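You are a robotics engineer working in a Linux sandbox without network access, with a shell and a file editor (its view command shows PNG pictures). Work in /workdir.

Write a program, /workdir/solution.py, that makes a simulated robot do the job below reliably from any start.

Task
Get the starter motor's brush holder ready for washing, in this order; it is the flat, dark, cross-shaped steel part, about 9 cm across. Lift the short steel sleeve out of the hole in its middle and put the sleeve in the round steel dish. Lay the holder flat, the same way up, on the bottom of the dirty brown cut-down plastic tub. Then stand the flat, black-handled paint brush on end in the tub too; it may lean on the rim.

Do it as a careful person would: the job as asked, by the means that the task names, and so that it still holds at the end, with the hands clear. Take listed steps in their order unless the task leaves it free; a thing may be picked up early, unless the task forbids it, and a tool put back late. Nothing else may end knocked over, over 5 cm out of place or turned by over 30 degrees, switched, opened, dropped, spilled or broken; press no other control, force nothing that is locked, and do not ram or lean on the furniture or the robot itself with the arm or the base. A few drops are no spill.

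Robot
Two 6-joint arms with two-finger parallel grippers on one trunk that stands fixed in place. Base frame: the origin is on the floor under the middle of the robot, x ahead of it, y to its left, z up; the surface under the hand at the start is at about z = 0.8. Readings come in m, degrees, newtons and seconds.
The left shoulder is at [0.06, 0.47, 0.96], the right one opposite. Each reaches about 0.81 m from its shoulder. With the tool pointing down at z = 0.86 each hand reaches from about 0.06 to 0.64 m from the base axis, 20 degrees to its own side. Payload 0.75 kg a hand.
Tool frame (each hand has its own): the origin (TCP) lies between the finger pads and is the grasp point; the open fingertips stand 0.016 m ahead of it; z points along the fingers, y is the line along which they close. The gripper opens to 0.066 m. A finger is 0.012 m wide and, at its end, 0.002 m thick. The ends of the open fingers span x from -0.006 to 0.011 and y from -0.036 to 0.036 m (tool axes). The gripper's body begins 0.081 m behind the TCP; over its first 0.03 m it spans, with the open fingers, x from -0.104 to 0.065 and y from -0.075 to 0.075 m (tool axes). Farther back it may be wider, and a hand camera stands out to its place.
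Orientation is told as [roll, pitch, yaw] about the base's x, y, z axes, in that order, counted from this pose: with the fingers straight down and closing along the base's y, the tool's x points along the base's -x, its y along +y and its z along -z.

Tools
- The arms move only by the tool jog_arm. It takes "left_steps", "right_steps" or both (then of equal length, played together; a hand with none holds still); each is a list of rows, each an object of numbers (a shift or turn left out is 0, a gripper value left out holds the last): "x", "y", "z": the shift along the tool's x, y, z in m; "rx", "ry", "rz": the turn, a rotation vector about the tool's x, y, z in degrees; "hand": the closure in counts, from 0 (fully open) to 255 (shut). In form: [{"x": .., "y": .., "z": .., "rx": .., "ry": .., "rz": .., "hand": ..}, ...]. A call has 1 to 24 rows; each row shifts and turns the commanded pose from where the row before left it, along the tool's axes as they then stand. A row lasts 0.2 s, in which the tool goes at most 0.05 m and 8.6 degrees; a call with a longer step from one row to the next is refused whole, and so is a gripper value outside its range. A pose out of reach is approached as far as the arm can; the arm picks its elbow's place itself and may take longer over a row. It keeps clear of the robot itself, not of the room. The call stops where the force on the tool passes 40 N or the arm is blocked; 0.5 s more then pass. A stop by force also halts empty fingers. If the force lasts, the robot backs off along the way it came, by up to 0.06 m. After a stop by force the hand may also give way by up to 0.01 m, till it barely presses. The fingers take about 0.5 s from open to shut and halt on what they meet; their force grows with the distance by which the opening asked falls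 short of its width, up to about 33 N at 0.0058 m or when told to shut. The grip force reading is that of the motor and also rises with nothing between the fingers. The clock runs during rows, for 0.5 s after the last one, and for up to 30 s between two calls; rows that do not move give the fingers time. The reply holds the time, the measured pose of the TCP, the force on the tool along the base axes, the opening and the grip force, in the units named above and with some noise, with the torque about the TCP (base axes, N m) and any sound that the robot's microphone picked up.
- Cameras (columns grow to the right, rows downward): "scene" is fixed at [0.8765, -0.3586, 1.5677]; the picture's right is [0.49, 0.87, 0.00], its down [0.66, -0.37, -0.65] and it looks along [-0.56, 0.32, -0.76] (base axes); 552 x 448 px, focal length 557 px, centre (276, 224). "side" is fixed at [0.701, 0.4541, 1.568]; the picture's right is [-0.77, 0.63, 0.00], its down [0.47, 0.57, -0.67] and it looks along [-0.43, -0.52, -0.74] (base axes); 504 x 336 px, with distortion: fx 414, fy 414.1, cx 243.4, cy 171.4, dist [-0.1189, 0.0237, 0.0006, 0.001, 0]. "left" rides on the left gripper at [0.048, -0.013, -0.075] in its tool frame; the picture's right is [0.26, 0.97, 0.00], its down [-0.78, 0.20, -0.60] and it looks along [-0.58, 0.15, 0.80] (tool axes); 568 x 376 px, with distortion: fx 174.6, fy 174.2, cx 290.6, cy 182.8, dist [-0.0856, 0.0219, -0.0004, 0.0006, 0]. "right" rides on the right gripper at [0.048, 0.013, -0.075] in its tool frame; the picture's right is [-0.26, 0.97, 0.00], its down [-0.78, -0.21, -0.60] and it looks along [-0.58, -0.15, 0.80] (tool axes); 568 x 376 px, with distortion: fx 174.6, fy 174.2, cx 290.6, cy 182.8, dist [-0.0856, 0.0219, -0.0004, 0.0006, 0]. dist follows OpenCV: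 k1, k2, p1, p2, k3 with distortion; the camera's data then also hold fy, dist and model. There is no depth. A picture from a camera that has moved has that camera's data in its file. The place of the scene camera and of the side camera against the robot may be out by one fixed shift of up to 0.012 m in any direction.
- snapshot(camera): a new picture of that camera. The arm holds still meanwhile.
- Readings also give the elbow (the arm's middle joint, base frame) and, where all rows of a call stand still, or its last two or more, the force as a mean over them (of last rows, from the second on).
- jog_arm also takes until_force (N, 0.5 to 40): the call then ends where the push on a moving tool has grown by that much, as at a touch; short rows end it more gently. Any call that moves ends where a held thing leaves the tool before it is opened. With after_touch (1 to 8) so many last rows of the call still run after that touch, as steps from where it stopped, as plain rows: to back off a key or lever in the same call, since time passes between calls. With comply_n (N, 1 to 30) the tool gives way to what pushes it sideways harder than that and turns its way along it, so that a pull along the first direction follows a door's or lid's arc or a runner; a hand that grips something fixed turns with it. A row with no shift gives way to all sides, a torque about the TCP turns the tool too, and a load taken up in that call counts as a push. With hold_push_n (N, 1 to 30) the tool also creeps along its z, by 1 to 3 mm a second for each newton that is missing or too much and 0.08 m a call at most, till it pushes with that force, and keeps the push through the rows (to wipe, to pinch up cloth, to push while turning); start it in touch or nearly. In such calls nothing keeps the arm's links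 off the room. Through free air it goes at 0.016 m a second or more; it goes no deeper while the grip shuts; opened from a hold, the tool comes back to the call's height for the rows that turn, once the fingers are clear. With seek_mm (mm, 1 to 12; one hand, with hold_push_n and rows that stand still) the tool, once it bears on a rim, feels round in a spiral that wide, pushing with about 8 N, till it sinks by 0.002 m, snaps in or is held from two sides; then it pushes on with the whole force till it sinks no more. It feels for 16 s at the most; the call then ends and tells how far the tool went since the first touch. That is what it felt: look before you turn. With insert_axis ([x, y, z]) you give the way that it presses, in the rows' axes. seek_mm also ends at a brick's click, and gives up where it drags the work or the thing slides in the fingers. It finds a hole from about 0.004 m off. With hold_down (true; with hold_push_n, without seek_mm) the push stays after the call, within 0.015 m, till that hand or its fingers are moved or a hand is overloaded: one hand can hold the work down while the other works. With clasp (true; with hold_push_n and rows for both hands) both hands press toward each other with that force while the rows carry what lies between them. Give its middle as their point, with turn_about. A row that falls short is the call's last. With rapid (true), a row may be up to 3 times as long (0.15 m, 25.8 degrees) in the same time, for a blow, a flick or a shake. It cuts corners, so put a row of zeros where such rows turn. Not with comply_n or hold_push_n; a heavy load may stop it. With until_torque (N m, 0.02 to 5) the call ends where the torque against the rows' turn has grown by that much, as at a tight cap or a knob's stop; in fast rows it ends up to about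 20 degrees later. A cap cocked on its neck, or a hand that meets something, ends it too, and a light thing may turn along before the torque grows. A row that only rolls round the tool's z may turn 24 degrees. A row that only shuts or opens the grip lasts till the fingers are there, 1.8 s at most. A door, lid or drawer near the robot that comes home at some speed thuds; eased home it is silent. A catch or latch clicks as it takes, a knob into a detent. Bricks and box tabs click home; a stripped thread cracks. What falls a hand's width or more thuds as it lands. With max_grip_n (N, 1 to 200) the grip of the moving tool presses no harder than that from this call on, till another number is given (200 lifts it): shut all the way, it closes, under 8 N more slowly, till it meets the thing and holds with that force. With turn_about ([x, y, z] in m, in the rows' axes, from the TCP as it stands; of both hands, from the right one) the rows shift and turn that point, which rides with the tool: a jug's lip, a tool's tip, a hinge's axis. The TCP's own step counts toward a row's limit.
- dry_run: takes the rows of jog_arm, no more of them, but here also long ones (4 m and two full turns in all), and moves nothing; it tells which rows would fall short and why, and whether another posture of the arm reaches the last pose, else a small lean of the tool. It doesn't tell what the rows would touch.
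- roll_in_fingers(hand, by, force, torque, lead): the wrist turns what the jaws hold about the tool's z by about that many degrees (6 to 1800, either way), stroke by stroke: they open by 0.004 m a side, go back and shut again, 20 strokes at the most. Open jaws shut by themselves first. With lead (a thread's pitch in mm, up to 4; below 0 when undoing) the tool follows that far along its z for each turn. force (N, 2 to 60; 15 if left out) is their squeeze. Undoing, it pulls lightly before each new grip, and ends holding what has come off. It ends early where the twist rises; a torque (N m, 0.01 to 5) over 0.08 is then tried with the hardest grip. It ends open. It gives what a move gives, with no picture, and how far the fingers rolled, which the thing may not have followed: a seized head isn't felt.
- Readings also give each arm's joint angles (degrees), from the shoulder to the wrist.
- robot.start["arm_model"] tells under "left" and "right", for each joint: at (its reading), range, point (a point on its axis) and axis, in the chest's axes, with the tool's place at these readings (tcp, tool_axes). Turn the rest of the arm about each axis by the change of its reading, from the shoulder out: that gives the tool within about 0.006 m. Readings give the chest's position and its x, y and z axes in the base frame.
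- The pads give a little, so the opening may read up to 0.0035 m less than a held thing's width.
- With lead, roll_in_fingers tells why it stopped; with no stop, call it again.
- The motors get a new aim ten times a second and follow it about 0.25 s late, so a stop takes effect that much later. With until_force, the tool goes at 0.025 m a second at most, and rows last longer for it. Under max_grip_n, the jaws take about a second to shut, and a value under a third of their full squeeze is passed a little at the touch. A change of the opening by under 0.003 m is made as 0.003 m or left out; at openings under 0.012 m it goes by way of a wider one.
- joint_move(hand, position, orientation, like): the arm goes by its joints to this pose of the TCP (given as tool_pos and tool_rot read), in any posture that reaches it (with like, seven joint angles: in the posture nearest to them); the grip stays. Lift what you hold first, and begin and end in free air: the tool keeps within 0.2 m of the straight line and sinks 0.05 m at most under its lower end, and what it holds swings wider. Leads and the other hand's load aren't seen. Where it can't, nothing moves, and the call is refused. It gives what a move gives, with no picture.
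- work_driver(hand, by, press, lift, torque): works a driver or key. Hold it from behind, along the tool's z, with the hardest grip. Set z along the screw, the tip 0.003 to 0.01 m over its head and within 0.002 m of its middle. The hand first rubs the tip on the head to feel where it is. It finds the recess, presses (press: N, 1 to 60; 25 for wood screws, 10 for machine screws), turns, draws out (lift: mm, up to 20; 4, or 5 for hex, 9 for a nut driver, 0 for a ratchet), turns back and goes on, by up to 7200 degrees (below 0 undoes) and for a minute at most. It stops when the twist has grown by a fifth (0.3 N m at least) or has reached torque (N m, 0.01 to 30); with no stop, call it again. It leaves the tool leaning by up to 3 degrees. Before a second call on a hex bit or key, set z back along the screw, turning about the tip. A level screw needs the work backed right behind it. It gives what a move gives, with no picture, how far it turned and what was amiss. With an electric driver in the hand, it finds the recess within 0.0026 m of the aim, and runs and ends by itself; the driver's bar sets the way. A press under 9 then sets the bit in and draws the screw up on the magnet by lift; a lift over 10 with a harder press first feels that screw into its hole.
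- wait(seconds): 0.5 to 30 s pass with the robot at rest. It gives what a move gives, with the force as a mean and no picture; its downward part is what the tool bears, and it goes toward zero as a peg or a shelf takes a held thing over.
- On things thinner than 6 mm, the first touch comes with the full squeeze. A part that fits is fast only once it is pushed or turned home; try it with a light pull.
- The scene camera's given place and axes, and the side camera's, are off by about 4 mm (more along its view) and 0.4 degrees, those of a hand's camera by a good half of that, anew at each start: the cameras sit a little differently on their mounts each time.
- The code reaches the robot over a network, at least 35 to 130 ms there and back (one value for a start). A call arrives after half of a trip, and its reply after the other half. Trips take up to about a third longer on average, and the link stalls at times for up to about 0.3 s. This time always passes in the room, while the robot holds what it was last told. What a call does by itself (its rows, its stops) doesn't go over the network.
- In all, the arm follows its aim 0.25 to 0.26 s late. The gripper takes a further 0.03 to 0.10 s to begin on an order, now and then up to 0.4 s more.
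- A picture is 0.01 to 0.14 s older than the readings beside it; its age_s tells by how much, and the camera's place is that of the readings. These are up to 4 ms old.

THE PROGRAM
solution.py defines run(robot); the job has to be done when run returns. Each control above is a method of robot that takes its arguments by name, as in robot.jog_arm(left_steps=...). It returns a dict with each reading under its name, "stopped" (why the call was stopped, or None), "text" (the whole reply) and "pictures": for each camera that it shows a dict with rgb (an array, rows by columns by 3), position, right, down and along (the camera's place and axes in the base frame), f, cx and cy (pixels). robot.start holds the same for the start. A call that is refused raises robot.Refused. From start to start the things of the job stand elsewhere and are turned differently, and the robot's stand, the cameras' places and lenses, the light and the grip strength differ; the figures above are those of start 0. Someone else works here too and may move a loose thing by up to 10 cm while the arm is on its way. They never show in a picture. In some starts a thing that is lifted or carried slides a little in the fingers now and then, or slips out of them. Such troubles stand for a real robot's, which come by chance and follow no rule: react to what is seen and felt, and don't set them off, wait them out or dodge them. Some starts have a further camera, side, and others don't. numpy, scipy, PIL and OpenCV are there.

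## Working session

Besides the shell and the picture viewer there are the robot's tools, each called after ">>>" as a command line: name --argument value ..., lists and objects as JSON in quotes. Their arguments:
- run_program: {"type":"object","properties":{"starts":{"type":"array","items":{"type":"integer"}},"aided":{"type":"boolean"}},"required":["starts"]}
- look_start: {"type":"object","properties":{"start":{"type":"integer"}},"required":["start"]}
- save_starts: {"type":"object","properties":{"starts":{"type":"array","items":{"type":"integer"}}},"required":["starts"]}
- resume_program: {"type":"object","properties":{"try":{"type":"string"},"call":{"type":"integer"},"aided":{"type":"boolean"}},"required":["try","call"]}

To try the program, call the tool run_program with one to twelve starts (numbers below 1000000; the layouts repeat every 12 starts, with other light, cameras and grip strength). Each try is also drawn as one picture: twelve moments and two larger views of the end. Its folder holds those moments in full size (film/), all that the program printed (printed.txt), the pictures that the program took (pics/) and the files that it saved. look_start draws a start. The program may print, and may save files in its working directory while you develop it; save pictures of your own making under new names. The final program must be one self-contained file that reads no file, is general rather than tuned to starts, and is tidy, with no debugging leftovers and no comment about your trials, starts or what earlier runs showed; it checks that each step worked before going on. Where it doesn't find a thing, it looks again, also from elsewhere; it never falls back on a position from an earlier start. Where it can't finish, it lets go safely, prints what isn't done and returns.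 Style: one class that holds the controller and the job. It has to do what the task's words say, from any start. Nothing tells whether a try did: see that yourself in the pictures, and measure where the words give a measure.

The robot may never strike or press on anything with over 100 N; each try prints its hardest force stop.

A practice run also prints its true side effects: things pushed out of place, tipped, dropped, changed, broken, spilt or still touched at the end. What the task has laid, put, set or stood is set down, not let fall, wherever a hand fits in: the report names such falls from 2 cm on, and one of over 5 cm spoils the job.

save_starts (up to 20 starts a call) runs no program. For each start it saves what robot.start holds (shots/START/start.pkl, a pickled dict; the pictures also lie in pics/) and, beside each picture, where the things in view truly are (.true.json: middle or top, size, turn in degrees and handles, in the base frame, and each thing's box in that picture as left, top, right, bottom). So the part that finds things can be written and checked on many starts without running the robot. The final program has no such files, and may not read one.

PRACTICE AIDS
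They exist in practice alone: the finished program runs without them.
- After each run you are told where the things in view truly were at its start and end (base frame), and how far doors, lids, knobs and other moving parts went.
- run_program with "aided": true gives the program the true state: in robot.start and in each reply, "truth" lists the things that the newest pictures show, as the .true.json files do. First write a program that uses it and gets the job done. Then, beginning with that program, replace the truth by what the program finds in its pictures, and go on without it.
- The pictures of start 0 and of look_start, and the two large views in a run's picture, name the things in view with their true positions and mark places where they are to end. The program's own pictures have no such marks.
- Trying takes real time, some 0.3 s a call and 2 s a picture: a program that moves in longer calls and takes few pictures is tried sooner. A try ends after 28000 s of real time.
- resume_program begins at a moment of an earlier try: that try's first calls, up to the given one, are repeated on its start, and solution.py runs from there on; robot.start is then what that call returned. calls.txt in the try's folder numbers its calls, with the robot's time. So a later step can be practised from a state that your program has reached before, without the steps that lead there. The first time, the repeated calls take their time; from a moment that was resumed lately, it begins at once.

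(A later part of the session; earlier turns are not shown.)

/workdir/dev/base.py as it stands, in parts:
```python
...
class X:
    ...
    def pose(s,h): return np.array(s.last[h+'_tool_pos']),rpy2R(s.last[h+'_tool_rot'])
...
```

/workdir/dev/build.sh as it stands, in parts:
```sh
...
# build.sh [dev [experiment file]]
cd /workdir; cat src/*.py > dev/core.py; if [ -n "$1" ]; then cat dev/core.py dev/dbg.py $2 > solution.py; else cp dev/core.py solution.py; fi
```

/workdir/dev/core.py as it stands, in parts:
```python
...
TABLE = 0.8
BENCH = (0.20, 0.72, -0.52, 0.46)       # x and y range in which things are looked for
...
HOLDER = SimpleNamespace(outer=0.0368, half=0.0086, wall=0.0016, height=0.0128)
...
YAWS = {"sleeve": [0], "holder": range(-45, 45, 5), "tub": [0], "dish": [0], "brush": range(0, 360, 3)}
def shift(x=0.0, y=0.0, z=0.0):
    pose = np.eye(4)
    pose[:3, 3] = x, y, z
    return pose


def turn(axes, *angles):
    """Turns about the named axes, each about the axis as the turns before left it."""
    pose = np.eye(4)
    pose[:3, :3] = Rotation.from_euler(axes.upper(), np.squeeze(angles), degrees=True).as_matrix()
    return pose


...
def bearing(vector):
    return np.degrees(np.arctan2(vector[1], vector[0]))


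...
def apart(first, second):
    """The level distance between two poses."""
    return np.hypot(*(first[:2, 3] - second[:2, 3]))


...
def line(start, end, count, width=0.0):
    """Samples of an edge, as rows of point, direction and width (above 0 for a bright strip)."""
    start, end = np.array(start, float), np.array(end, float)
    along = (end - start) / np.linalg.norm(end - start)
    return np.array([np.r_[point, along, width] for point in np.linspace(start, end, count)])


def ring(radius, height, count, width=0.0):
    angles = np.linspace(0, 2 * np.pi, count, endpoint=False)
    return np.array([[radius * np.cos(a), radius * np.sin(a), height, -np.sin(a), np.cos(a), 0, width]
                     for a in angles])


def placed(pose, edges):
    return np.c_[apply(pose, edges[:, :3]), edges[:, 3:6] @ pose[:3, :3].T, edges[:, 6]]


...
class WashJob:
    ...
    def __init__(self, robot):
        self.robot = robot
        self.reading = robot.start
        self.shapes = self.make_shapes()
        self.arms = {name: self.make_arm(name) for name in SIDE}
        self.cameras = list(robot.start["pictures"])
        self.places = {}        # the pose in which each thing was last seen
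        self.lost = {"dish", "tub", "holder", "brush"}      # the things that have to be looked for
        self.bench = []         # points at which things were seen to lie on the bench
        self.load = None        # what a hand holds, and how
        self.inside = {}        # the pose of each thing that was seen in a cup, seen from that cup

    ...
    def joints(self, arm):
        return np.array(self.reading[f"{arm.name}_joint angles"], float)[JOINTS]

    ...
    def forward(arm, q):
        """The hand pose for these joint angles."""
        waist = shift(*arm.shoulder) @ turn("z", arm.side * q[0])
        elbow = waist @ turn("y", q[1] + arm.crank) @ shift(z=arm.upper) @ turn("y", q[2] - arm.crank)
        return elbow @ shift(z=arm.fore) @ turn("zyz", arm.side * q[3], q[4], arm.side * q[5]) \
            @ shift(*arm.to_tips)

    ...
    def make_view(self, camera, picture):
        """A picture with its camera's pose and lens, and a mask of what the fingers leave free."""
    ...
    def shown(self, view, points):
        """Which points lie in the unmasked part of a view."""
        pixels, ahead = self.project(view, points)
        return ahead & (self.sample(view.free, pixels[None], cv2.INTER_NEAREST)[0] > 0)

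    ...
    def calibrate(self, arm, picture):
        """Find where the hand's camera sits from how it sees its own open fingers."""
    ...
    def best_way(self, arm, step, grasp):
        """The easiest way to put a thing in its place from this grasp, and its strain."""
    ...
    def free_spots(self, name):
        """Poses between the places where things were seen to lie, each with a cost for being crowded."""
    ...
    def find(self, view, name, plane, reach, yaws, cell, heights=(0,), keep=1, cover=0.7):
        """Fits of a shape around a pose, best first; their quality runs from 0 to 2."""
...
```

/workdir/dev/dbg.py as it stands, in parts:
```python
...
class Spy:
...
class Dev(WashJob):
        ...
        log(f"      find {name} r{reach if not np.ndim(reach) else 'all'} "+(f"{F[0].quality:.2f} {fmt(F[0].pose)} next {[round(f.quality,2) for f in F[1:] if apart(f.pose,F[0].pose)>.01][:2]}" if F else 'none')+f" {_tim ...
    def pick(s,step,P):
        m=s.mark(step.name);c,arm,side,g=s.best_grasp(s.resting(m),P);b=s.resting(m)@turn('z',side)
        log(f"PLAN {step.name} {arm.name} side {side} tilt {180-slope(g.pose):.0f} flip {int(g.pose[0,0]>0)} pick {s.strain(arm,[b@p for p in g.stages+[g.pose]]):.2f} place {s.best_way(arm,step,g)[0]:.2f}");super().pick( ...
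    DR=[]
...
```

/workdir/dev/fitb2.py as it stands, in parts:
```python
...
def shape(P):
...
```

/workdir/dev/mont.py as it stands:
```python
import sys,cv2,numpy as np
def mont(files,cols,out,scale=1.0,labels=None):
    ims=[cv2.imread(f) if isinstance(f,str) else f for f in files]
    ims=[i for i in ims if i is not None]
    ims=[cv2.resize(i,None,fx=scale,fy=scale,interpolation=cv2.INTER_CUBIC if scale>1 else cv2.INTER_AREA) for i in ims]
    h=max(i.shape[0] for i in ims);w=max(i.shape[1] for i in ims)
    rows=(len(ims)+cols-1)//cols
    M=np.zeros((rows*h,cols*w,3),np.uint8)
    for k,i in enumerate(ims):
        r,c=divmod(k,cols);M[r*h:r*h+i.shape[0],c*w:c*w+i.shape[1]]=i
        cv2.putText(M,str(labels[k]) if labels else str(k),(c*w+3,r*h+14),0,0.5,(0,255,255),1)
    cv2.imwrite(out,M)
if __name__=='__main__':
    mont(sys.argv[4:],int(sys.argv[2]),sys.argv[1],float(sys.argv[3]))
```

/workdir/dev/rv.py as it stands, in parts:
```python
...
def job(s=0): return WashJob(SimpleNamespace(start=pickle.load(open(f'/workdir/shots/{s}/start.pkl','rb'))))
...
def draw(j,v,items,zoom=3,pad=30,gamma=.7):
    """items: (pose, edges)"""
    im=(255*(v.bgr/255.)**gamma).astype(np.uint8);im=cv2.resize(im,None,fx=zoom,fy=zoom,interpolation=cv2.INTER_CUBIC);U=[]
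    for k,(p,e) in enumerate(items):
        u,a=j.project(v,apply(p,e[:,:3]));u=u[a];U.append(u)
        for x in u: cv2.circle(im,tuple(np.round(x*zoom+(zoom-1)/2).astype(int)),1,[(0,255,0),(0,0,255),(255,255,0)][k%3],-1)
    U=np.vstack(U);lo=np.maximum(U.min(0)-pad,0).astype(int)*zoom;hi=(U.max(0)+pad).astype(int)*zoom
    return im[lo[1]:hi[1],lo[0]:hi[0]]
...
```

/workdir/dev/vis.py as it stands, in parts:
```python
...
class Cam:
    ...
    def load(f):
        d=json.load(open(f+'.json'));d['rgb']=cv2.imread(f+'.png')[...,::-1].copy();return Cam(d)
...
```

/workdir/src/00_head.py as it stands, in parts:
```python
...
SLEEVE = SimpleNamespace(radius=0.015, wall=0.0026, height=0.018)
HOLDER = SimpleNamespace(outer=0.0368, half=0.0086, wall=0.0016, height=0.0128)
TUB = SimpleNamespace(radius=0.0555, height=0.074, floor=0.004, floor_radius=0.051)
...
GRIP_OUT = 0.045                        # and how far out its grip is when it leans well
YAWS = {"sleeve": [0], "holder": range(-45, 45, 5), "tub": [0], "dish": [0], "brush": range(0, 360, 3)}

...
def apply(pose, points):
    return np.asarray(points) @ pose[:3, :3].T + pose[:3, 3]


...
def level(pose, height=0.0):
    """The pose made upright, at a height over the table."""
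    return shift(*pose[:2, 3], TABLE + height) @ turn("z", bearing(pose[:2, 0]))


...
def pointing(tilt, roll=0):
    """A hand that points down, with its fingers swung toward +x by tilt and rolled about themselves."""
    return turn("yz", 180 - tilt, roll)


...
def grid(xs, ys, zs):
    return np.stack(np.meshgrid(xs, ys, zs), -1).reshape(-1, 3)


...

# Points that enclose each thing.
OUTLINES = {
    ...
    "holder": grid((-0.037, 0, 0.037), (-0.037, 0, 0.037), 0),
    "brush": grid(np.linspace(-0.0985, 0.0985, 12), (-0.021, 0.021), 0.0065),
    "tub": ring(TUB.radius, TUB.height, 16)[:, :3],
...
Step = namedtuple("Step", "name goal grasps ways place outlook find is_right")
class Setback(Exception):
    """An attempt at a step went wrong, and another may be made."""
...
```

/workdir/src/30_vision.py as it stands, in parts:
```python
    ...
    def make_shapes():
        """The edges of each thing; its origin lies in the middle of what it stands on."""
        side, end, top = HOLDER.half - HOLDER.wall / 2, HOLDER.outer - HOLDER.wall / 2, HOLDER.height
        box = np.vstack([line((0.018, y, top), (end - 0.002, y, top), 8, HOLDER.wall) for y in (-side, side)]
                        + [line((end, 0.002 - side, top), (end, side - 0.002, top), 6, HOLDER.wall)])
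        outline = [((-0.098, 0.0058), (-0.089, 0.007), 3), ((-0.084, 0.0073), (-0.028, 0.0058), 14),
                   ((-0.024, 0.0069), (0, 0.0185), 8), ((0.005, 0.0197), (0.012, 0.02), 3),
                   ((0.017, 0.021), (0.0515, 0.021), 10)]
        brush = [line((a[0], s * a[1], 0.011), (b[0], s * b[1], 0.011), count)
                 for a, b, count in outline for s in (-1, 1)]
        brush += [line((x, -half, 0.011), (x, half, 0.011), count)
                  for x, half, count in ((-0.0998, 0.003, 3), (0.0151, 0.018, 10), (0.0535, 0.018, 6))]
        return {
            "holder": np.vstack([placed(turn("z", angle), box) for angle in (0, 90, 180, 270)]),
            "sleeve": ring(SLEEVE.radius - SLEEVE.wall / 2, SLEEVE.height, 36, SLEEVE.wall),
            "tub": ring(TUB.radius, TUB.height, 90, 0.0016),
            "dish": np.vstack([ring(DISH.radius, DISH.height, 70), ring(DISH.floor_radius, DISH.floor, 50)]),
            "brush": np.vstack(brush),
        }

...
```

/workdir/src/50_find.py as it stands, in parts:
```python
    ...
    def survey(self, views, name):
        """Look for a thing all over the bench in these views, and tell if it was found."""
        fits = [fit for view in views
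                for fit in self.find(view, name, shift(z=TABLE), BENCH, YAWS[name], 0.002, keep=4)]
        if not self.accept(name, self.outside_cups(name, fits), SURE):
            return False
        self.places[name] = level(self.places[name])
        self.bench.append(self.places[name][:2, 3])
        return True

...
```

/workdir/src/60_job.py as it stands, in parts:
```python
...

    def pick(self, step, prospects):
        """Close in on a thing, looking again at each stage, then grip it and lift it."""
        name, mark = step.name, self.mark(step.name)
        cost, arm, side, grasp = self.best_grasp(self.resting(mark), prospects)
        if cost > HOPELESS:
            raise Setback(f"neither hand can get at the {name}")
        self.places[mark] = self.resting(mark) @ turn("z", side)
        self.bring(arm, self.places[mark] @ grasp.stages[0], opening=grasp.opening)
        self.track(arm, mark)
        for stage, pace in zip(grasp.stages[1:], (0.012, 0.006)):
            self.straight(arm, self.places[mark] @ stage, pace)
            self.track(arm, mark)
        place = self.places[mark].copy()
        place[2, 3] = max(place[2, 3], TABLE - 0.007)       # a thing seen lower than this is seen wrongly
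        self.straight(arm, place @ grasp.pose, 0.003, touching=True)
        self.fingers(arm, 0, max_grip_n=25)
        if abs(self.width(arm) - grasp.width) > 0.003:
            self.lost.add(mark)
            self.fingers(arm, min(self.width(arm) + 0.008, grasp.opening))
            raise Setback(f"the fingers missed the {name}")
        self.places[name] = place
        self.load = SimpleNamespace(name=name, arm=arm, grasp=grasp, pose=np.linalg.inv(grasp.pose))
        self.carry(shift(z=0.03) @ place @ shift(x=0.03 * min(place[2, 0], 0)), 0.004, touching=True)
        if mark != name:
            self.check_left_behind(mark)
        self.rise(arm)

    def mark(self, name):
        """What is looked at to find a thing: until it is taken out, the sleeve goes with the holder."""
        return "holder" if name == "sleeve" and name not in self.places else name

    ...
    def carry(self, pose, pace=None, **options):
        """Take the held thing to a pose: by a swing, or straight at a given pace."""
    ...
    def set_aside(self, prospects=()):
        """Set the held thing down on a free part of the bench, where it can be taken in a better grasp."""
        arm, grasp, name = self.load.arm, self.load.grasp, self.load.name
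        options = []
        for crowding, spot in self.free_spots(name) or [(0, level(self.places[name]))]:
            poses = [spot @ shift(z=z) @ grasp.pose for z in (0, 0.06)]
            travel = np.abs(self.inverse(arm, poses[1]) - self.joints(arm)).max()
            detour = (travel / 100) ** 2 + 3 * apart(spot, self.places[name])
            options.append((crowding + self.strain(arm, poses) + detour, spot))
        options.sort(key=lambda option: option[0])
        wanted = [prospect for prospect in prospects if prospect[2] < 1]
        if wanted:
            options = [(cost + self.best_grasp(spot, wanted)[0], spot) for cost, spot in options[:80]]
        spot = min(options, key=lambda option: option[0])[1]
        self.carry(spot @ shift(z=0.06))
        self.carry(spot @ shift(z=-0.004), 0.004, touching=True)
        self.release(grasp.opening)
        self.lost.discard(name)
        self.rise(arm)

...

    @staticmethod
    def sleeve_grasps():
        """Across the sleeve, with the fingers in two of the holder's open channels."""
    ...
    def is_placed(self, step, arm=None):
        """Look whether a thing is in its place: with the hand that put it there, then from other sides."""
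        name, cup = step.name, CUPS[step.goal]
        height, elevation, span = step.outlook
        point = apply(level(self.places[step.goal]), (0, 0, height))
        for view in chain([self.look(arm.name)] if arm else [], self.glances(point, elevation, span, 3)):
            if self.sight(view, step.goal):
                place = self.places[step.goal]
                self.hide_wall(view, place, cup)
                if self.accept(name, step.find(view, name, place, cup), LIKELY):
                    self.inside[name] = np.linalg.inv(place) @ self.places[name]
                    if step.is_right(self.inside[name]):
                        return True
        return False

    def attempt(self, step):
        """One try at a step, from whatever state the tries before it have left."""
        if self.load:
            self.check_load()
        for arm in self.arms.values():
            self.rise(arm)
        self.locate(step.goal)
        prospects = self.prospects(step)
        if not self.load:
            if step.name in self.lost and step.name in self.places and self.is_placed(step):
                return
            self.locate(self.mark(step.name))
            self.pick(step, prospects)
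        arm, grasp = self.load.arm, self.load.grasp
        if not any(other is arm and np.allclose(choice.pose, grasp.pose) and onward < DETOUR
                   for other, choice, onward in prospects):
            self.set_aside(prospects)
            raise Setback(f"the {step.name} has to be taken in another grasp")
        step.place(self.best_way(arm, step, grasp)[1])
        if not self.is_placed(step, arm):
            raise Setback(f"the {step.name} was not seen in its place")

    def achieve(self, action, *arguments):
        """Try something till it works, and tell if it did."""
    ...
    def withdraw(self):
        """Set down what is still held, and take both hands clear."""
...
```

```bash
cd /workdir && tail -n +24 runs/043_start131/log.txt | cut -c1-170 | head -42
```

```text
[411.5   2.8 802.7] yaw -88.5 slope 2.5
         TRUE sleeve [0.411, 0.0, 0.845] yaw -90.0 tilt 3 z [0.836, 0.855]
         TRUE holder [0.413, 0.0, 0.842] yaw -90.0 tilt 1 z [0.835, 0.85]
  1 straight l t37 at [413.   2. 847.] err [ 1.3 -1.   5.9] [-0.8 -0.5  0.3] q [ 48.  42.  66.  18.  58. -48.] F [-1.0, 3.7, -9.4] w 0.0295 
  2 look left
      find holder r0.03 1.43 [414.8   2.7 838. ] yaw -87.8 slope 2.7 next [0.88, 0.88] 0.2s
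         TRUE sleeve [0.409, -0.002, 0.816] yaw -90.0 tilt 3 z [0.806, 0.825]
         TRUE holder [0.411, -0.002, 0.812] yaw -90.0 tilt 1 z [0.805, 0.82]
  3 straight l t41 at [411.   1. 817.] err [-0.4 -2.1  6.1] [-0.6 -0.7  0.5] q [ 48.  44.  68.  19.  53. -50.] F [3.6, -3.3, 4.8] w 0.0295 
         TRUE sleeve [0.417, 0.0, 0.809] yaw -85.0 tilt 0 z [0.8, 0.818]
         TRUE holder [0.418, 0.0, 0.806] yaw -85.0 tilt 0 z [0.8, 0.813]
  5 grip 0.046 l t44 at [412.   0. 817.] err [ 0.2 -0.5  0.4] [-0.2 -0.1  0.1] q [ 48.  44.  68.  19.  53. -50.] F [8.3, -7.9, -2.8] w 0.0465 
ATTEMPT sleeve
  6 straight l t46 at [412.   1. 884.] err [0.1 0.3 8.4] [-0.8 -0.6  0.3] q [ 48.  39.  65.  17.  60. -47.] F [-1.4, 2.3, -9.1] w 0.0465 
PLAN sleeve left side 0 tilt 20 flip 0 pick 0.01 place 0.01
  7 swing    l t48 at [410.   3. 888.] err [-1.3  0.5 -2.2] [-0.3  0.1 -0.1] q [ 49.  39.  64.  14.  63. -44.] F [-9.0, 10.5, -4.5] w 0.0465 
  8 look left
      find holder r0.03 1.87 [416.7   1.8 801.8] yaw -83.1 slope 2.4 next [] 0.2s
  9 straight l t50 at [418.   0. 850.] err [-0.4 -2.4  8.1] [-0.7 -0.7  0.5] q [ 48.  42.  66.  16.  56. -42.] F [3.3, -3.5, 6.2] w 0.0465 
 10 look left
      find holder r0.03 1.86 [418.4   2.6 801.9] yaw -83.0 slope 2.5 next [] 0.2s
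 11 straight l t52 at [419.   1. 831.] err [-0.6 -2.4  5.6] [-0.4 -0.6  0. ] q [ 48.  43.  67.  17.  54. -43.] F [2.2, -2.3, 4.6] w 0.0465 
 12 look left
      find holder r0.03 1.85 [419.6   3.  801.8] yaw -82.9 slope 2.5 next [] 0.1s
 13 straight l t54 at [421.   1. 814.] err [ 0.7 -2.6  4.1] [-0.4 -0.6  0.2] q [ 48.  45.  68.  18.  52. -44.] F [3.2, -3.8, 6.0] w 0.0465 
 15 grip 0.000 l t58 at [421.  -0. 815.] err [ 0.6 -0.8  0.8] [-0.1 -0.2  0. ] q [ 48.  45.  67.  18.  52. -44.] F [-3.9, 2.6, 0.2] w 0.0295 
         TRUE sleeve [0.419, 0.0, 0.844] yaw -85.0 tilt 0 z [0.835, 0.853]
 16 straight l t60 at [421.   0. 849.] err [ 1.1 -3.1  9.1] [-0.8 -0.8  0.4] q [ 48.  42.  66.  16.  56. -42.] F [-1.0, 1.8, -9.6] w 0.0295 
 17 look left
      find holder r0.03 1.87 [418.8   2.3 802.1] yaw -82.9 slope 2.5 next [0.78] 0.2s
         TRUE sleeve [0.42, -0.001, 0.89] yaw -85.0 tilt 1 z [0.88, 0.899]
 18 straight l t62 at [422.  -1. 895.] err [ 1.1 -1.1  9.6] [-0.7 -0.5  0.3] q [ 48.  39.  62.  15.  61. -40.] F [-1.0, 2.1, -9.4] w 0.0295 
         TRUE sleeve [0.329, 0.268, 0.875] yaw -83.0 tilt 2 z [0.865, 0.885]
 19 swing    l t66 at [331. 265. 880.] err [ 0.9 -1.7  2.1] [-0.4 -1.4  0.3] q [ 27.  -2. 129.  25.  42. -70.] F [11.5, -7.2, -1.1] w 0.0295 
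 20 look left
      find dish r0.03 1.52 [344.3 267.8 801.9] yaw 0.1 slope 2.4 next [] 0.1s
         TRUE sleeve [0.341, 0.269, 0.833] yaw -83.0 tilt 1 z [0.824, 0.842]
 21 straight l t68 at [344. 266. 839.] err [-0.7 -2.9  1.1] [ 0.3 -0.7  0.2] q [ 24.   6. 129.  32.  38. -80.] F [-8.3, 2.5, 3.8] w 0.0295 
 22 look left
      find dish r0.03 1.59 [346.7 268.4 802.6] yaw 0.2 slope 1.9 next [] 0.2s
         TRUE sleeve [0.345, 0.267, 0.823] yaw -82.0 tilt 0 z [0.814, 0.832]
 23 straight l t70 at [348. 264. 828.] err [ 0.9 -4.9  5.9] [-0.1 -1.4 -0.2] q [ 24.   8. 129.  34.  36. -82.] F [-4.1, 4.9, 15.8] w 0.0295 
```

```bash
cd /workdir && ls runs/031_start144/pics | sed -n 1,60p | grep png | tr '\n' ' '; echo; ls runs/040_start125/pics | grep png | head -30 | tr '\n' ' '; cat dev/t_144.py | head -40; grep -n "" runs/031_start144/calls.txt | sed -n 33,50p | tr '\n' ' '
```

```text
000_left.png 000_right.png 000_scene.png 000_side.png 004_left.png 007_left.png 009_left.png 018_left.png 020_left.png 027_left.png 032_right.png 034_right.png 037_right.png 047_right.png 049_right.png 053_scene.png 054_right.png 055_left.png 056_side.png 058_right.png 061_right.png 063_right.png 066_right.png 068_right.png 071_right.png 075_left.png 077_left.png 081_right.png 083_right.png 086_scene.png 
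000_left.png 000_right.png 000_scene.png 000_side.png 004_left.png 007_left.png 009_left.png 018_left.png 021_left.png 027_left.png 033_right.png 035_right.png 038_right.png 048_right.png 051_right.png 055_right.png 057_right.png 060_scene.png 061_right.png 062_left.png 063_side.png 065_right.png 068_right.png 070_right.png 073_right.png 075_right.png 078_right.png 082_left.png 084_left.png 087_left.png import sys;sys.path.insert(0,'/workdir/dev')
from rv import *
j=job(0);ims=[];L=[]
for f in sorted(glob.glob('/workdir/runs/031_start144/pics/*.png')):
    n=f.split('/')[-1]
    if int(n[:3])<40 or int(n[:3])>100: continue
    p=json.load(open(f[:-3]+'json'));bgr=cv2.imread(f)
    v=SimpleNamespace(pose=j.camera_pose(p),focal=np.array([p['f'],p.get('fy',p['f'])]),centre=np.array([p['cx'],p['cy']]),lens=np.array(p.get('dist',[0]*5),float))
    u,a=j.project(v,np.array([[.427,-.062,.81]]));u=u[0];d=np.linalg.norm(v.pose[:3,3]-[.427,-.062,.81]);r=int(v.focal[0]*.07/d)
    if not a[0] or r<30 or not(r<u[0]<bgr.shape[1]-r and r*.5<u[1]<bgr.shape[0]-r): continue
    x,y=u.astype(int);c=bgr[max(y-r,0):y+r,x-r:x+r];c=(255*(c/255.)**.7).astype(np.uint8)
    ims.append(cv2.resize(c,None,fx=400/(2*r),fy=400/(2*r),interpolation=cv2.INTER_CUBIC));L.append(n)
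mont(ims[:12],4,'/tmp/m.png',labels=L[:12])
33:33 68.8 s jog_arm 34:34 70.7 s jog_arm 35:35 73.2 s jog_arm 36:36 75.1 s jog_arm 37:37 75.1 s snapshot 38:38 77.0 s jog_arm 39:39 77.1 s snapshot 40:40 82.7 s jog_arm 41:41 84.0 s jog_arm 42:42 84.1 s snapshot 43:43 84.1 s snapshot 44:44 84.2 s snapshot 45:45 84.2 s snapshot 46:46 88.4 s jog_arm 47:47 88.5 s snapshot 48:48 91.0 s jog_arm 49:49 91.1 s snapshot 50:50 93.5 s jog_arm 
```

```bash
cd /workdir && cat dev/rv.py | head -40; python dev/t_144.py
```

```text
"""load the views of a run"""
import sys,pickle,glob,json;sys.path.insert(0,'/workdir/dev')
from core import *
from mont import mont
np.set_printoptions(precision=1,suppress=True,linewidth=200)
def job(s=0): return WashJob(SimpleNamespace(start=pickle.load(open(f'/workdir/shots/{s}/start.pkl','rb'))))
def views(run,j=None):
    j=j or job();V=pickle.load(open(f'/workdir/runs/{run}/views.pkl','rb'))
    F=[f for f in sorted(glob.glob(f'/workdir/runs/{run}/pics/*.png')) if not f.split('/')[-1].startswith('000')]
    out=[]
    for d,f in zip(V,F):
        assert f.endswith(d['camera']+'.png'),(f,d['camera'])
        v=SimpleNamespace(**d);v.file=f;v.bgr=cv2.imread(f);rgb=v.bgr[...,::-1].astype(np.float32);v.image=np.sqrt(rgb+4)
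        v.free=np.ones(rgb.shape[:2],np.uint8)
        if v.hand is not None:
            for s in (-1, 1):
                corners = j.finger_corners(v.width, s)
                for near, far in zip(corners, corners[1:]):
                    points = np.linspace(near, far, 6).reshape(-1, 3)
                    pixels, ahead = j.project(v, apply(v.hand, points))
                    if ahead.sum() > 2: cv2.fillConvexPoly(v.free, cv2.convexHull(pixels[ahead].round().astype(np.int32)), 0)
            v.free[-len(rgb) // 4:] = 0
        v.free[[0, -1]] = v.free[:, [0, -1]] = 0
        v.free = cv2.erode(v.free, np.ones((5, 5), np.uint8));out.append(v)
        if v.load and v.hand is not None and v.camera==v.load[1]: j.hide(v,apply(v.hand@v.load[2],OUTLINES[v.load[0]]))
    return out
def draw(j,v,items,zoom=3,pad=30,gamma=.7):
    """items: (pose, edges)"""
    im=(255*(v.bgr/255.)**gamma).astype(np.uint8);im=cv2.resize(im,None,fx=zoom,fy=zoom,interpolation=cv2.INTER_CUBIC);U=[]
    for k,(p,e) in enumerate(items):
        u,a=j.project(v,apply(p,e[:,:3]));u=u[a];U.append(u)
        for x in u: cv2.circle(im,tuple(np.round(x*zoom+(zoom-1)/2).astype(int)),1,[(0,255,0),(0,0,255),(255,255,0)][k%3],-1)
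    U=np.vstack(U);lo=np.maximum(U.min(0)-pad,0).astype(int)*zoom;hi=(U.max(0)+pad).astype(int)*zoom
    return im[lo[1]:hi[1],lo[0]:hi[0]]
if __name__=='__main__':
    ims=[];L=[]
    for a in sys.argv[3:]:
        run,calls=a.split(':')
        V=views(run)
        for c in calls.split(','):
```

View /tmp/m.png

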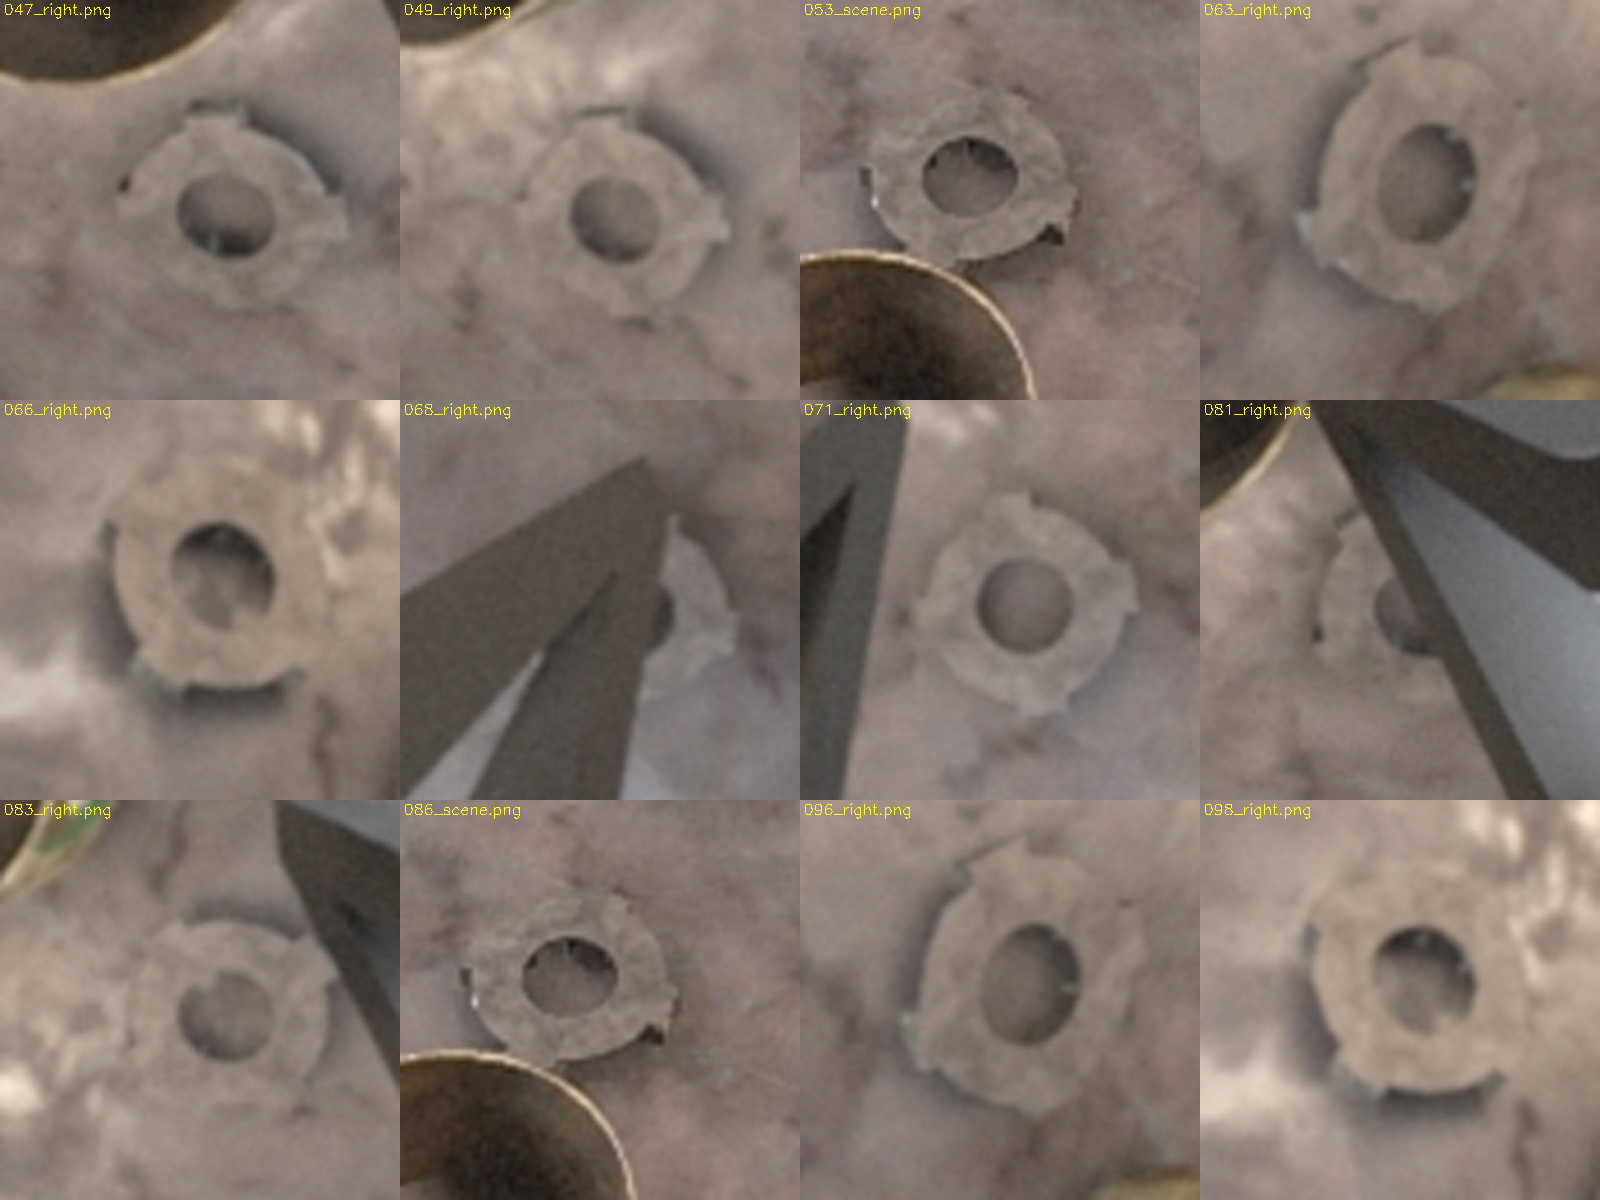

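```bash
cd /workdir && cat > dev/t_up.py <<'E'
import sys;sys.path.insert(0,'/workdir/dev')
from rv import *
import core
j=job(144)
for arm in j.arms.values(): j.calibrate(arm,j.robot.start['pictures'][arm.name])
R,H=float(sys.argv[1]),float(sys.argv[2]);top=HOLDER.height
rim=ring(R,top,48);rim=rim[np.abs(rim[:,:2]).min(1)>.011]
tab=np.vstack([line((HOLDER.outer,-.006,top),(HOLDER.outer,.006,top),4)]+[line((R+.0003,y,top),(HOLDER.outer-.001,y,top),2) for y in(-HOLDER.half,HOLDER.half)])
j.shapes['up']=np.vstack([ring(H,top,36),rim]+[placed(turn('z',a),tab) for a in(0,90,180,270)])
core.YAWS['up']=range(-45,45,5)
ims=[];L=[]
for f in sorted(glob.glob('/workdir/runs/031_start144/pics/*.png')):
    n=f.split('/')[-1]
    if int(n[:3])<40 or int(n[:3])>100: continue
    p=json.load(open(f[:-3]+'json'));bgr=cv2.imread(f);p['rgb']=bgr[...,::-1]
    v=j.make_view(n[4:-4],p);v.bgr=bgr
    F=j.find(v,'up',shift(z=TABLE),BENCH,core.YAWS['up'],.002,keep=4)
    sh=j.shown(v,np.array([[.427,-.062,.81]]))[0]
    print(n,'shown' if sh else '     ',[(round(x.quality,2),(x.pose[:3,3]*1e3).round().astype(int).tolist(),round(bearing(x.pose[:2,0]))) for x in F[:2]])
    if F and apart(F[0].pose,shift(.427,-.062))<.03:
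        im=draw(j,v,[(F[0].pose,j.shapes['up'])],zoom=6,pad=6);ims.append(cv2.resize(im,None,fx=400/im.shape[1],fy=400/im.shape[1]));L.append(n)
mont(ims[:8],4,'/tmp/m.png',labels=L[:8])
E
python dev/t_up.py .033 .0155
```

```text
047_right.png shown [(1.46, [428, -67, 802], 10), (0.71, [512, 110, 786], 15)]
049_right.png shown [(1.44, [425, -65, 801], 11), (0.83, [459, 113, 807], -14)]
053_scene.png shown [(1.42, [429, -74, 807], 7), (0.87, [551, -79, 804], 24)]
054_right.png       [(0.91, [724, -169, 795], -20), (0.81, [338, -267, 801], 21)]
055_left.png       [(0.79, [313, 90, 823], -14), (0.74, [330, 128, 806], -33)]
056_side.png shown [(1.38, [430, -64, 799], 9), (0.85, [619, 21, 799], -31)]
058_right.png       [(0.83, [284, -298, 801], 11), (0.76, [567, -54, 802], 8)]
061_right.png       [(0.99, [510, -44, 799], 25), (0.76, [599, -486, 797], -17)]
063_right.png shown [(1.4, [421, -58, 802], 11), (0.88, [403, 227, 802], -14)]
066_right.png shown [(1.33, [424, -58, 807], 11), (1.15, [528, -17, 790], 21)]
068_right.png       [(0.8, [417, 199, 795], 12), (0.74, [420, 136, 805], 9)]
071_right.png shown [(1.62, [432, -60, 801], 11), (0.96, [407, 211, 796], -33)]
075_left.png shown [(1.02, [433, -42, 782], -34), (0.9, [424, 183, 798], 23)]
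077_left.png       [(0.85, [431, 186, 807], 23), (0.83, [573, -10, 803], -15)]
081_right.png       [(1.01, [403, 185, 795], 11), (0.87, [422, -65, 793], 10)]
083_right.png shown [(1.35, [423, -66, 801], 11), (0.94, [376, 172, 801], 31)]
086_scene.png shown [(1.42, [430, -74, 807], 8), (0.74, [633, -7, 803], -38)]
087_right.png       [(0.8, [338, -264, 793], 29), (0.77, [652, -476, 804], 41)]
088_left.png       [(0.76, [325, 134, 813], -36), (0.74, [328, 81, 802], -43)]
089_side.png shown [(1.38, [430, -64, 799], 9), (0.81, [619, 21, 799], -30)]
091_right.png       [(0.71, [287, -298, 806], 38), (0.71, [560, -35, 796], 29)]
094_right.png       [(0.8, [603, -491, 794], -17), (0.71, [511, -34, 791], 45)]
096_right.png shown [(1.42, [421, -59, 803], 11), (0.92, [473, -289, 813], -31)]
098_right.png shown [(1.32, [424, -58, 808], 11), (1.14, [527, -19, 791], 26)]
```

```bash
cd /workdir && cp -r src /tmp/src_v043 && python - <<'E'
def sub(p,*pairs):
    s=open(p).read()
    for a,b in pairs:
        assert s.count(a)==1,(p,a)
        s=s.replace(a,b)
    open(p,'w').write(s)
sub('src/00_head.py',
('HOLDER = SimpleNamespace(outer=0.0368, half=0.0086, wall=0.0016, height=0.0128)',
 'HOLDER = SimpleNamespace(outer=0.0368, half=0.0086, wall=0.0016, height=0.0128, plate=0.033, hole=0.0155)'),
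('''YAWS = {"sleeve": [0], "holder": range(-45, 45, 5), "tub": [0], "dish": [0], "brush": range(0, 360, 3)}''',
 '''YAWS = {"sleeve": [0], "holder": range(-45, 45, 5), "upturned holder": range(-45, 45, 5),
        "tub": [0], "dish": [0], "brush": range(0, 360, 3)}'''),
('''# Points that enclose''','''# The upturned holder on the end of one arm, so far past upright that it tips over onto its plate.
TIPPING = shift(-HOLDER.outer) @ turn("y", 110) @ shift(-HOLDER.outer, 0, -HOLDER.height)

# Points that enclose'''),
('''    "brush": grid(np''','''    "upturned holder": grid((-0.037, 0, 0.037), (-0.037, 0, 0.037), (0, HOLDER.height)),
    "brush": grid(np'''))
sub('src/30_vision.py',
('''        outline = [((-0.098''','''        plate = ring(HOLDER.plate, top, 48)
        underside = [ring(HOLDER.hole, top, 36), plate[np.abs(plate[:, :2]).min(1) > HOLDER.half + 0.002]]
        tab = np.vstack([line((HOLDER.plate, y, top), (end, y, top), 2) for y in (-HOLDER.half, HOLDER.half)]
                        + [line((HOLDER.outer, -0.006, top), (HOLDER.outer, 0.006, top), 4)])
        outline = [((-0.098'''),
('''            "sleeve": ring(''','''            "upturned holder": np.vstack(underside + [placed(turn("z", angle), tab) for angle in (0, 90, 180, 270)]),
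            "sleeve": ring('''))
sub('src/50_find.py',
('''        """Look for a thing all over the bench in these views, and tell if it was found."""''',
 '''        """Look for a thing all over the bench in these views, and tell if it was found.
        The empty holder may have fallen and lie upside down."""'''),
('''SURE):
            return False
        self.places[name] = level''','''SURE):
            return name == "holder" and "sleeve" in self.inside and self.survey(views, "upturned holder")
        self.places[name] = level'''))
sub('src/60_job.py',
('''    def pick(self, step, prospects):''','''    def pick(self, name, prospects):'''),
('''        name, mark = step.name, self.mark(step.name)
''','''        mark = self.mark(name)
'''),
('''        options = []
        for crowding, spot in self.free_spots(name) or [(0, level(self.places[name]))]:
            poses = [spot @ shift(z=z) @ grasp.pose for z in (0, 0.06)]''',
'''        stance, options = TIPPING if name == "upturned holder" else np.eye(4), []
        for crowding, spot in self.free_spots(name) or [(0, level(self.places[name]))]:
            poses = [spot @ shift(z=z) @ stance @ grasp.pose for z in (0, 0.06)]'''),
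('''        self.carry(spot @ shift(z=0.06))
        self.carry(spot @ shift(z=-0.004), 0.004''','''        self.carry(spot @ shift(z=0.06) @ stance)
        self.carry(spot @ shift(z=-0.004) @ stance, 0.004'''),
('''    @staticmethod
    def lies_flat(pose):''','''    def turn_over(self):
        """Take the upturned holder by the end of one arm, from outside, and tip it back over the opposite one."""
        stages = [shift(-0.04, 0, z) @ pointing(33, 180) for z in (0.09, 0.045, 0.022)]
        grasp = SimpleNamespace(pose=shift(-0.032, 0, 0.003) @ pointing(33, 180), sides=range(0, 360, 90),
                                stages=stages, opening=0.044, width=0.0166, bother=0)
        del self.places["holder"]
        self.pick("upturned holder", [(arm, grasp, 0) for arm in self.arms.values()])
        self.set_aside()
        self.places["holder"] = level(self.places.pop("upturned holder"))
        raise Setback("the holder had to be turned over")

    @staticmethod
    def lies_flat(pose):'''),
('''            self.pick(step, prospects)
''','''            if self.mark(step.name) in self.lost:       # the holder was found, but upside down
                self.turn_over()
            self.pick(step.name, prospects)
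'''))
sub('dev/dbg.py',
('''    def pick(s,step,P):
        m=s.mark(step.name);''','''    def pick(s,name,P):
        m=s.mark(name);'''),
('PLAN {step.name}','PLAN {name}'),
(''' place {s.best_way(arm,step,g)[0]:.2f}");super().pick(step,P)''',''' place {min(o for a,h,o in P if a is arm and h is g):.2f}");super().pick(name,P)'''))
E
cat > dev/e13.py <<'E'
START=144
class Res(Dev):
    def go(s,now):
        start=s.robot.start['pictures']
        for arm in s.arms.values(): s.calibrate(arm,start[arm.name])
        views=[s.make_view(c,start[c]) for c in s.cameras]
        for n in("dish","tub","holder","brush"): s.survey(views,n)
        s.reading=now
        for arm in s.arms.values():
            q=s.joints(arm);w=apply(s.forward(arm,q),-arm.to_tips)-arm.shoulder;arm.aim=q.copy()
        s.inside['sleeve']=np.eye(4);s.places['sleeve']=s.places['dish'].copy();s.lost.add('holder')
        st=Step("holder", "tub", s.holder_grasps, s.holder_ways, s.place_holder,(0.04, 72, 0.17), s.find_lying, s.lies_flat)
        s.achieve(s.attempt,st)
        s.withdraw()
def run(robot):
    spy=Spy(robot);now=robot.start;spy.start=_pickle.load(open(f'/workdir/shots/{START}/start.pkl','rb'))
    Res(spy).go(now)
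E
dev/build.sh dev dev/e13.py; cat runs/031_start144/printed.txt | head -3 | cut -c1-100
```

```text
Setback: the right arm was stopped: stopped in row 8 (right hand): the held thing left the tool; the
Setback: the holder slipped out of the fingers.
Setback: the holder was not found.
```

>>> resume_program --try "031_start144" --call 35 --aided true

```text
start 144: the program ran to its end; ended at 190 s after 53 calls; force stops 0; side effects: none; picture: runs/044_start144/film.png
truly, at the start (base frame, m): keeper sleeve middle [0.41, -0.05, 0.809], turned -90.0 degrees; dish top [0.421, 0.183, 0.814], turned -64.0 degrees; brush holder middle [0.41, -0.05, 0.806], turned -90.0 degrees; wash tub top [0.55, -0.03, 0.804], turned -90.0 degrees; paint brush middle [0.438, -0.294, 0.806], turned -6.0 degrees; cut-down tub middle [0.55, -0.03, 0.837], turned -90.0 degrees; steel parts dish middle [0.421, 0.183, 0.821], turned -64.0 degrees
truly, at the end (base frame, m): keeper sleeve middle [0.421, 0.18, 0.823], turned -79.0 degrees; dish top [0.421, 0.183, 0.814], turned -64.0 degrees; brush holder middle [0.56, -0.014, 0.81], turned 52.0 degrees; wash tub top [0.554, -0.026, 0.804], turned -89.0 degrees; paint brush middle [0.438, -0.294, 0.806], turned -6.0 degrees; cut-down tub middle [0.554, -0.026, 0.837], turned -89.0 degrees; steel parts dish middle [0.421, 0.183, 0.821], turned -64.0 degrees
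truly, parts that move: centre plate turns from 0 (shut) to 360 (open) degrees: 0 at the start, 0 to 0 on the way, 0 at the end; shift fork turns from 0 (shut) to 22 (open) degrees: -0 at the start, -0 to -0 on the way, -0 at the end; drive pinion slides from 0 (shut) to 15 (open) mm: -0 at the start, -0 to -0 on the way, -0 at the end; tester switch turns from -18 (shut) to 18 (open) degrees: -17.9 at the start, -17.9 to -17.9 on the way, -17.9 at the end; spring coil slides from 0 (shut) to 5 (open) mm: 0 at the start, 0 to 0 on the way, 0 at the end
Setback: the holder had to be turned over.
```

```bash
cd /workdir && awk '/ATTEMPT holder/{m++} m>=1' runs/044_start144/log.txt | grep -v "find tub\|TRUE \(dish\|sleeve\|brush\|tub\)" | cut -c1-175 | head -62
```

```text
ATTEMPT holder
  1 swing    l t86 at [ 281.  401. 1028.] err [ 0.5  1.2 -2.3] [-0.2  0.3 -0.4] q [ 17. -23. 116.  -0.  87.   3.] F [-9.1, 5.8, -6.3] w 0.0463 
  2 swing    r t87 at [541. -56. 911.] err [-1.   1.9  4.9] [0.3 0.5 0.3] q [  40.   41.   58.    1.   55. -152.] F [20.4, 18.0, -1.5] w 0.066 
  3 look right
      find holder r0.051 0.67 [525.9 -76.5 811.9] yaw -12.6 slope 3.8 next [0.65, 0.6] 0.1s
   PLACED holder False
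  4 swing    r t90 at [ 422. -107.  958.] err [-0.4 -0.1  4.1] [ 0.6  0.6 -0.2] q [  44.   20.   80.    3.   64. -135.] F [15.2, 12.6, -0.5] w 0.066 
  5 look right
      find holder rall 1.02 [457.8 -51.3 794.4] yaw -41.5 slope 2.9 next [0.83, 0.73] 0.3s
      find upturned holder rall 1.40 [422.1 -58.  802.9] yaw 11.6 slope 2.6 next [0.83, 0.78] 0.4s
PLAN upturned holder right side 90 tilt 33 flip 1 pick 0.01 place 0.00
  7 swing    r t99 at [432. -96. 896.] err [1.8 1.5 6.3] [-0.8  0.5 -0.6] q [33. 28. 86. 37. 58. 93.] F [0.9, 1.9, 6.1] w 0.0454 
  8 look right
      find upturned holder r0.03 1.46 [426.5 -58.3 804.4] yaw 100.5 slope 2.2 next [] 0.1s
  9 straight r t102 at [436. -98. 852.] err [1.7 1.  4. ] [-0.9  0.5 -0.3] q [32. 33. 89. 43. 53. 86.] F [0.4, 0.5, 5.4] w 0.0454 
 10 look right
      find upturned holder r0.03 1.33 [426.4 -58.5 804. ] yaw 100.5 slope 4.6 next [] 0.1s
      find upturned holder r0.14 1.24 [426.3 -58.5 803.9] yaw 100.5 slope 4.7 next [0.81, 0.76] 0.1s
 11 straight r t104 at [435. -97. 826.] err [0.8 2.1 3.7] [-0.4  0.4 -0.3] q [31. 35. 91. 49. 50. 79.] F [2.1, 1.0, 6.2] w 0.0454 
 12 look right
      find upturned holder r0.03 1.25 [426.4 -58.9 803.6] yaw 100.0 slope 3.6 next [] 0.2s
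      find upturned holder r0.14 1.19 [426.4 -58.9 803.5] yaw 100.0 slope 3.8 next [0.76, 0.74] 0.1s
 13 straight r t107 at [433. -90. 809.] err [0.9 0.4 4.3] [-0.   0.6 -0.3] q [32. 38. 90. 49. 48. 79.] F [-13.3, -11.0, 8.0] w 0.0451 
         TRUE holder [0.426, -0.054, 0.807] yaw -83.0 tilt 180 z [0.801, 0.814]
 15 grip 0.000 r t111 at [433. -89. 810.] err [-0.3  1.4  1. ] [-0.   0.3 -0.2] q [32. 38. 90. 49. 48. 79.] F [2.7, 0.7, -0.1] w 0.0168 
         TRUE holder [0.424, -0.056, 0.832] yaw -83.0 tilt 179 z [0.825, 0.839]
 16 straight r t113 at [430. -91. 835.] err [-2.1 -0.2  0.7] [0.3 0.3 0.1] q [32. 34. 90. 46. 50. 84.] F [-0.8, -0.9, -9.4] w 0.0168 
         TRUE holder [0.424, -0.056, 0.896] yaw -84.0 tilt 179 z [0.889, 0.903]
 17 straight r t116 at [429. -92. 899.] err [-1.2 -0.8 -1.4] [ 0.1 -0.1  0. ] q [32. 28. 87. 41. 57. 92.] F [-0.5, -0.6, -9.3] w 0.0168 
         TRUE holder [0.441, -0.204, 0.9] yaw 134.0 tilt 66 z [0.86, 0.94]
 18 swing    r t120 at [ 429. -200.  930.] err [-2.2 -0.5  1.9] [ 0.  -0.   0.7] q [ 60.  47.  72. -63. 109. 127.] F [-3.6, -7.4, 2.4] w 0.0168 
         TRUE holder [0.444, -0.202, 0.837] yaw 134.0 tilt 65 z [0.797, 0.876]
 19 straight r t125 at [ 432. -197.  867.] err [0.8 2.3 2.7] [-0.5 -0.3  0.5] q [ 60.  54.  70. -62. 106. 132.] F [-10.0, -15.0, 6.4] w 0.0168 
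         TRUE holder [0.436, -0.178, 0.806] yaw 123.0 tilt 0 z [0.8, 0.813]
 21 grip 0.044 r t128 at [ 432. -197.  868.] err [0.2 0.1 1.3] [-0.  -0.   0.4] q [ 60.  54.  70. -62. 106. 132.] F [-3.5, -6.8, -1.6] w 0.0437 
 22 straight r t129 at [ 433. -196.  886.] err [0.7 0.8 2.4] [-0.2 -0.1  1.4] q [ 60.  52.  70. -63. 106. 132.] F [10.6, 16.1, -8.7] w 0.0437 
SETBACK the holder had to be turned over
ATTEMPT holder
 24 swing    r t138 at [525. -38. 907.] err [0.3 0.3 0.7] [-0.2  0.6  0.3] q [  48.   46.   50.  -17.   64. -109.] F [-11.5, -12.5, 0.0] w 0.0658 
 25 look right
      find holder r0.051 0.64 [507.8 -71.  810.6] yaw -38.0 slope 4.2 next [0.6, 0.57] 0.1s
   PLACED holder False
 26 swing    r t141 at [ 473. -230.  958.] err [ 0.2 -1.4  2. ] [0.4 0.2 0.2] q [  30.   24.   72.    1.   84. -135.] F [18.4, 11.3, 1.0] w 0.0658 
 27 look right
      find holder rall 1.70 [ 430.7 -175.4  805. ] yaw 36.5 slope 0.8 next [0.88, 0.85] 0.4s
PLAN holder right side 90 tilt 30 flip 1 pick 0.01 place 0.00
 29 swing    r t149 at [ 439. -185.  895.] err [0.9 0.4 0.1] [-0.5  0.  -0.5] q [24. 31. 80. 30. 78. 68.] F [0.7, 0.2, 4.8] w 0.0336 
 30 look right
      find holder r0.03 1.86 [ 436.6 -173.9  804.2] yaw 125.8 slope 1.7 next [] 0.1s
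 31 straight r t151 at [ 439. -176.  855.] err [1.3 1.4 0.7] [-0.3  0.2 -0.3] q [24. 34. 84. 33. 71. 64.] F [3.5, 0.9, 5.0] w 0.0336 
 32 look right
      find holder r0.03 1.85 [ 436.9 -175.1  803.7] yaw 125.5 slope 2.3 next [] 0.1s
 33 straight r t153 at [ 424. -157.  828.] err [1.  0.5 0.3] [ 0.   0.1 -0.4] q [27. 36. 86. 35. 66. 64.] F [3.0, 0.5, 5.7] w 0.0336 
 34 look right
      find holder r0.03 1.87 [ 437.5 -175.2  803.1] yaw 125.4 slope 2.6 next [] 0.1s
 35 straight r t156 at [ 424. -151.  809.] err [2.4 1.2 3.3] [-0.4  0.3  0.2] q [27. 38. 87. 36. 63. 62.] F [7.0, -0.9, 10.1] w 0.0338 
         TRUE holder [0.438, -0.176, 0.807] yaw 122.0 tilt 0 z [0.8, 0.813]
 37 grip 0.000 r t159 at [ 424. -150.  810.] err [0.5 0.9 0.9] [-0.2  0.1 -0.2] q [27. 38. 87. 36. 63. 62.] F [-1.7, -2.2, 0.0] w 0.0166 
         TRUE holder [0.435, -0.179, 0.831] yaw 122.0 tilt 0 z [0.824, 0.837]
 38 straight r t162 at [ 421. -153.  834.] err [-0.5 -0.5 -1.6] [ 0.1  0.3 -0.1] q [27. 35. 87. 35. 66. 64.] F [2.8, 1.2, -9.4] w 0.0166 
         TRUE holder [0.434, -0.179, 0.844] yaw 122.0 tilt 0 z [0.838, 0.851]
 39 straight r t163 at [ 419. -154.  848.] err [-1.4 -0.6 -3.3] [ 0.1  0.  -0.2] q [27. 33. 87. 35. 67. 65.] F [-0.5, 0.2, -9.7] w 0.0166 
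```

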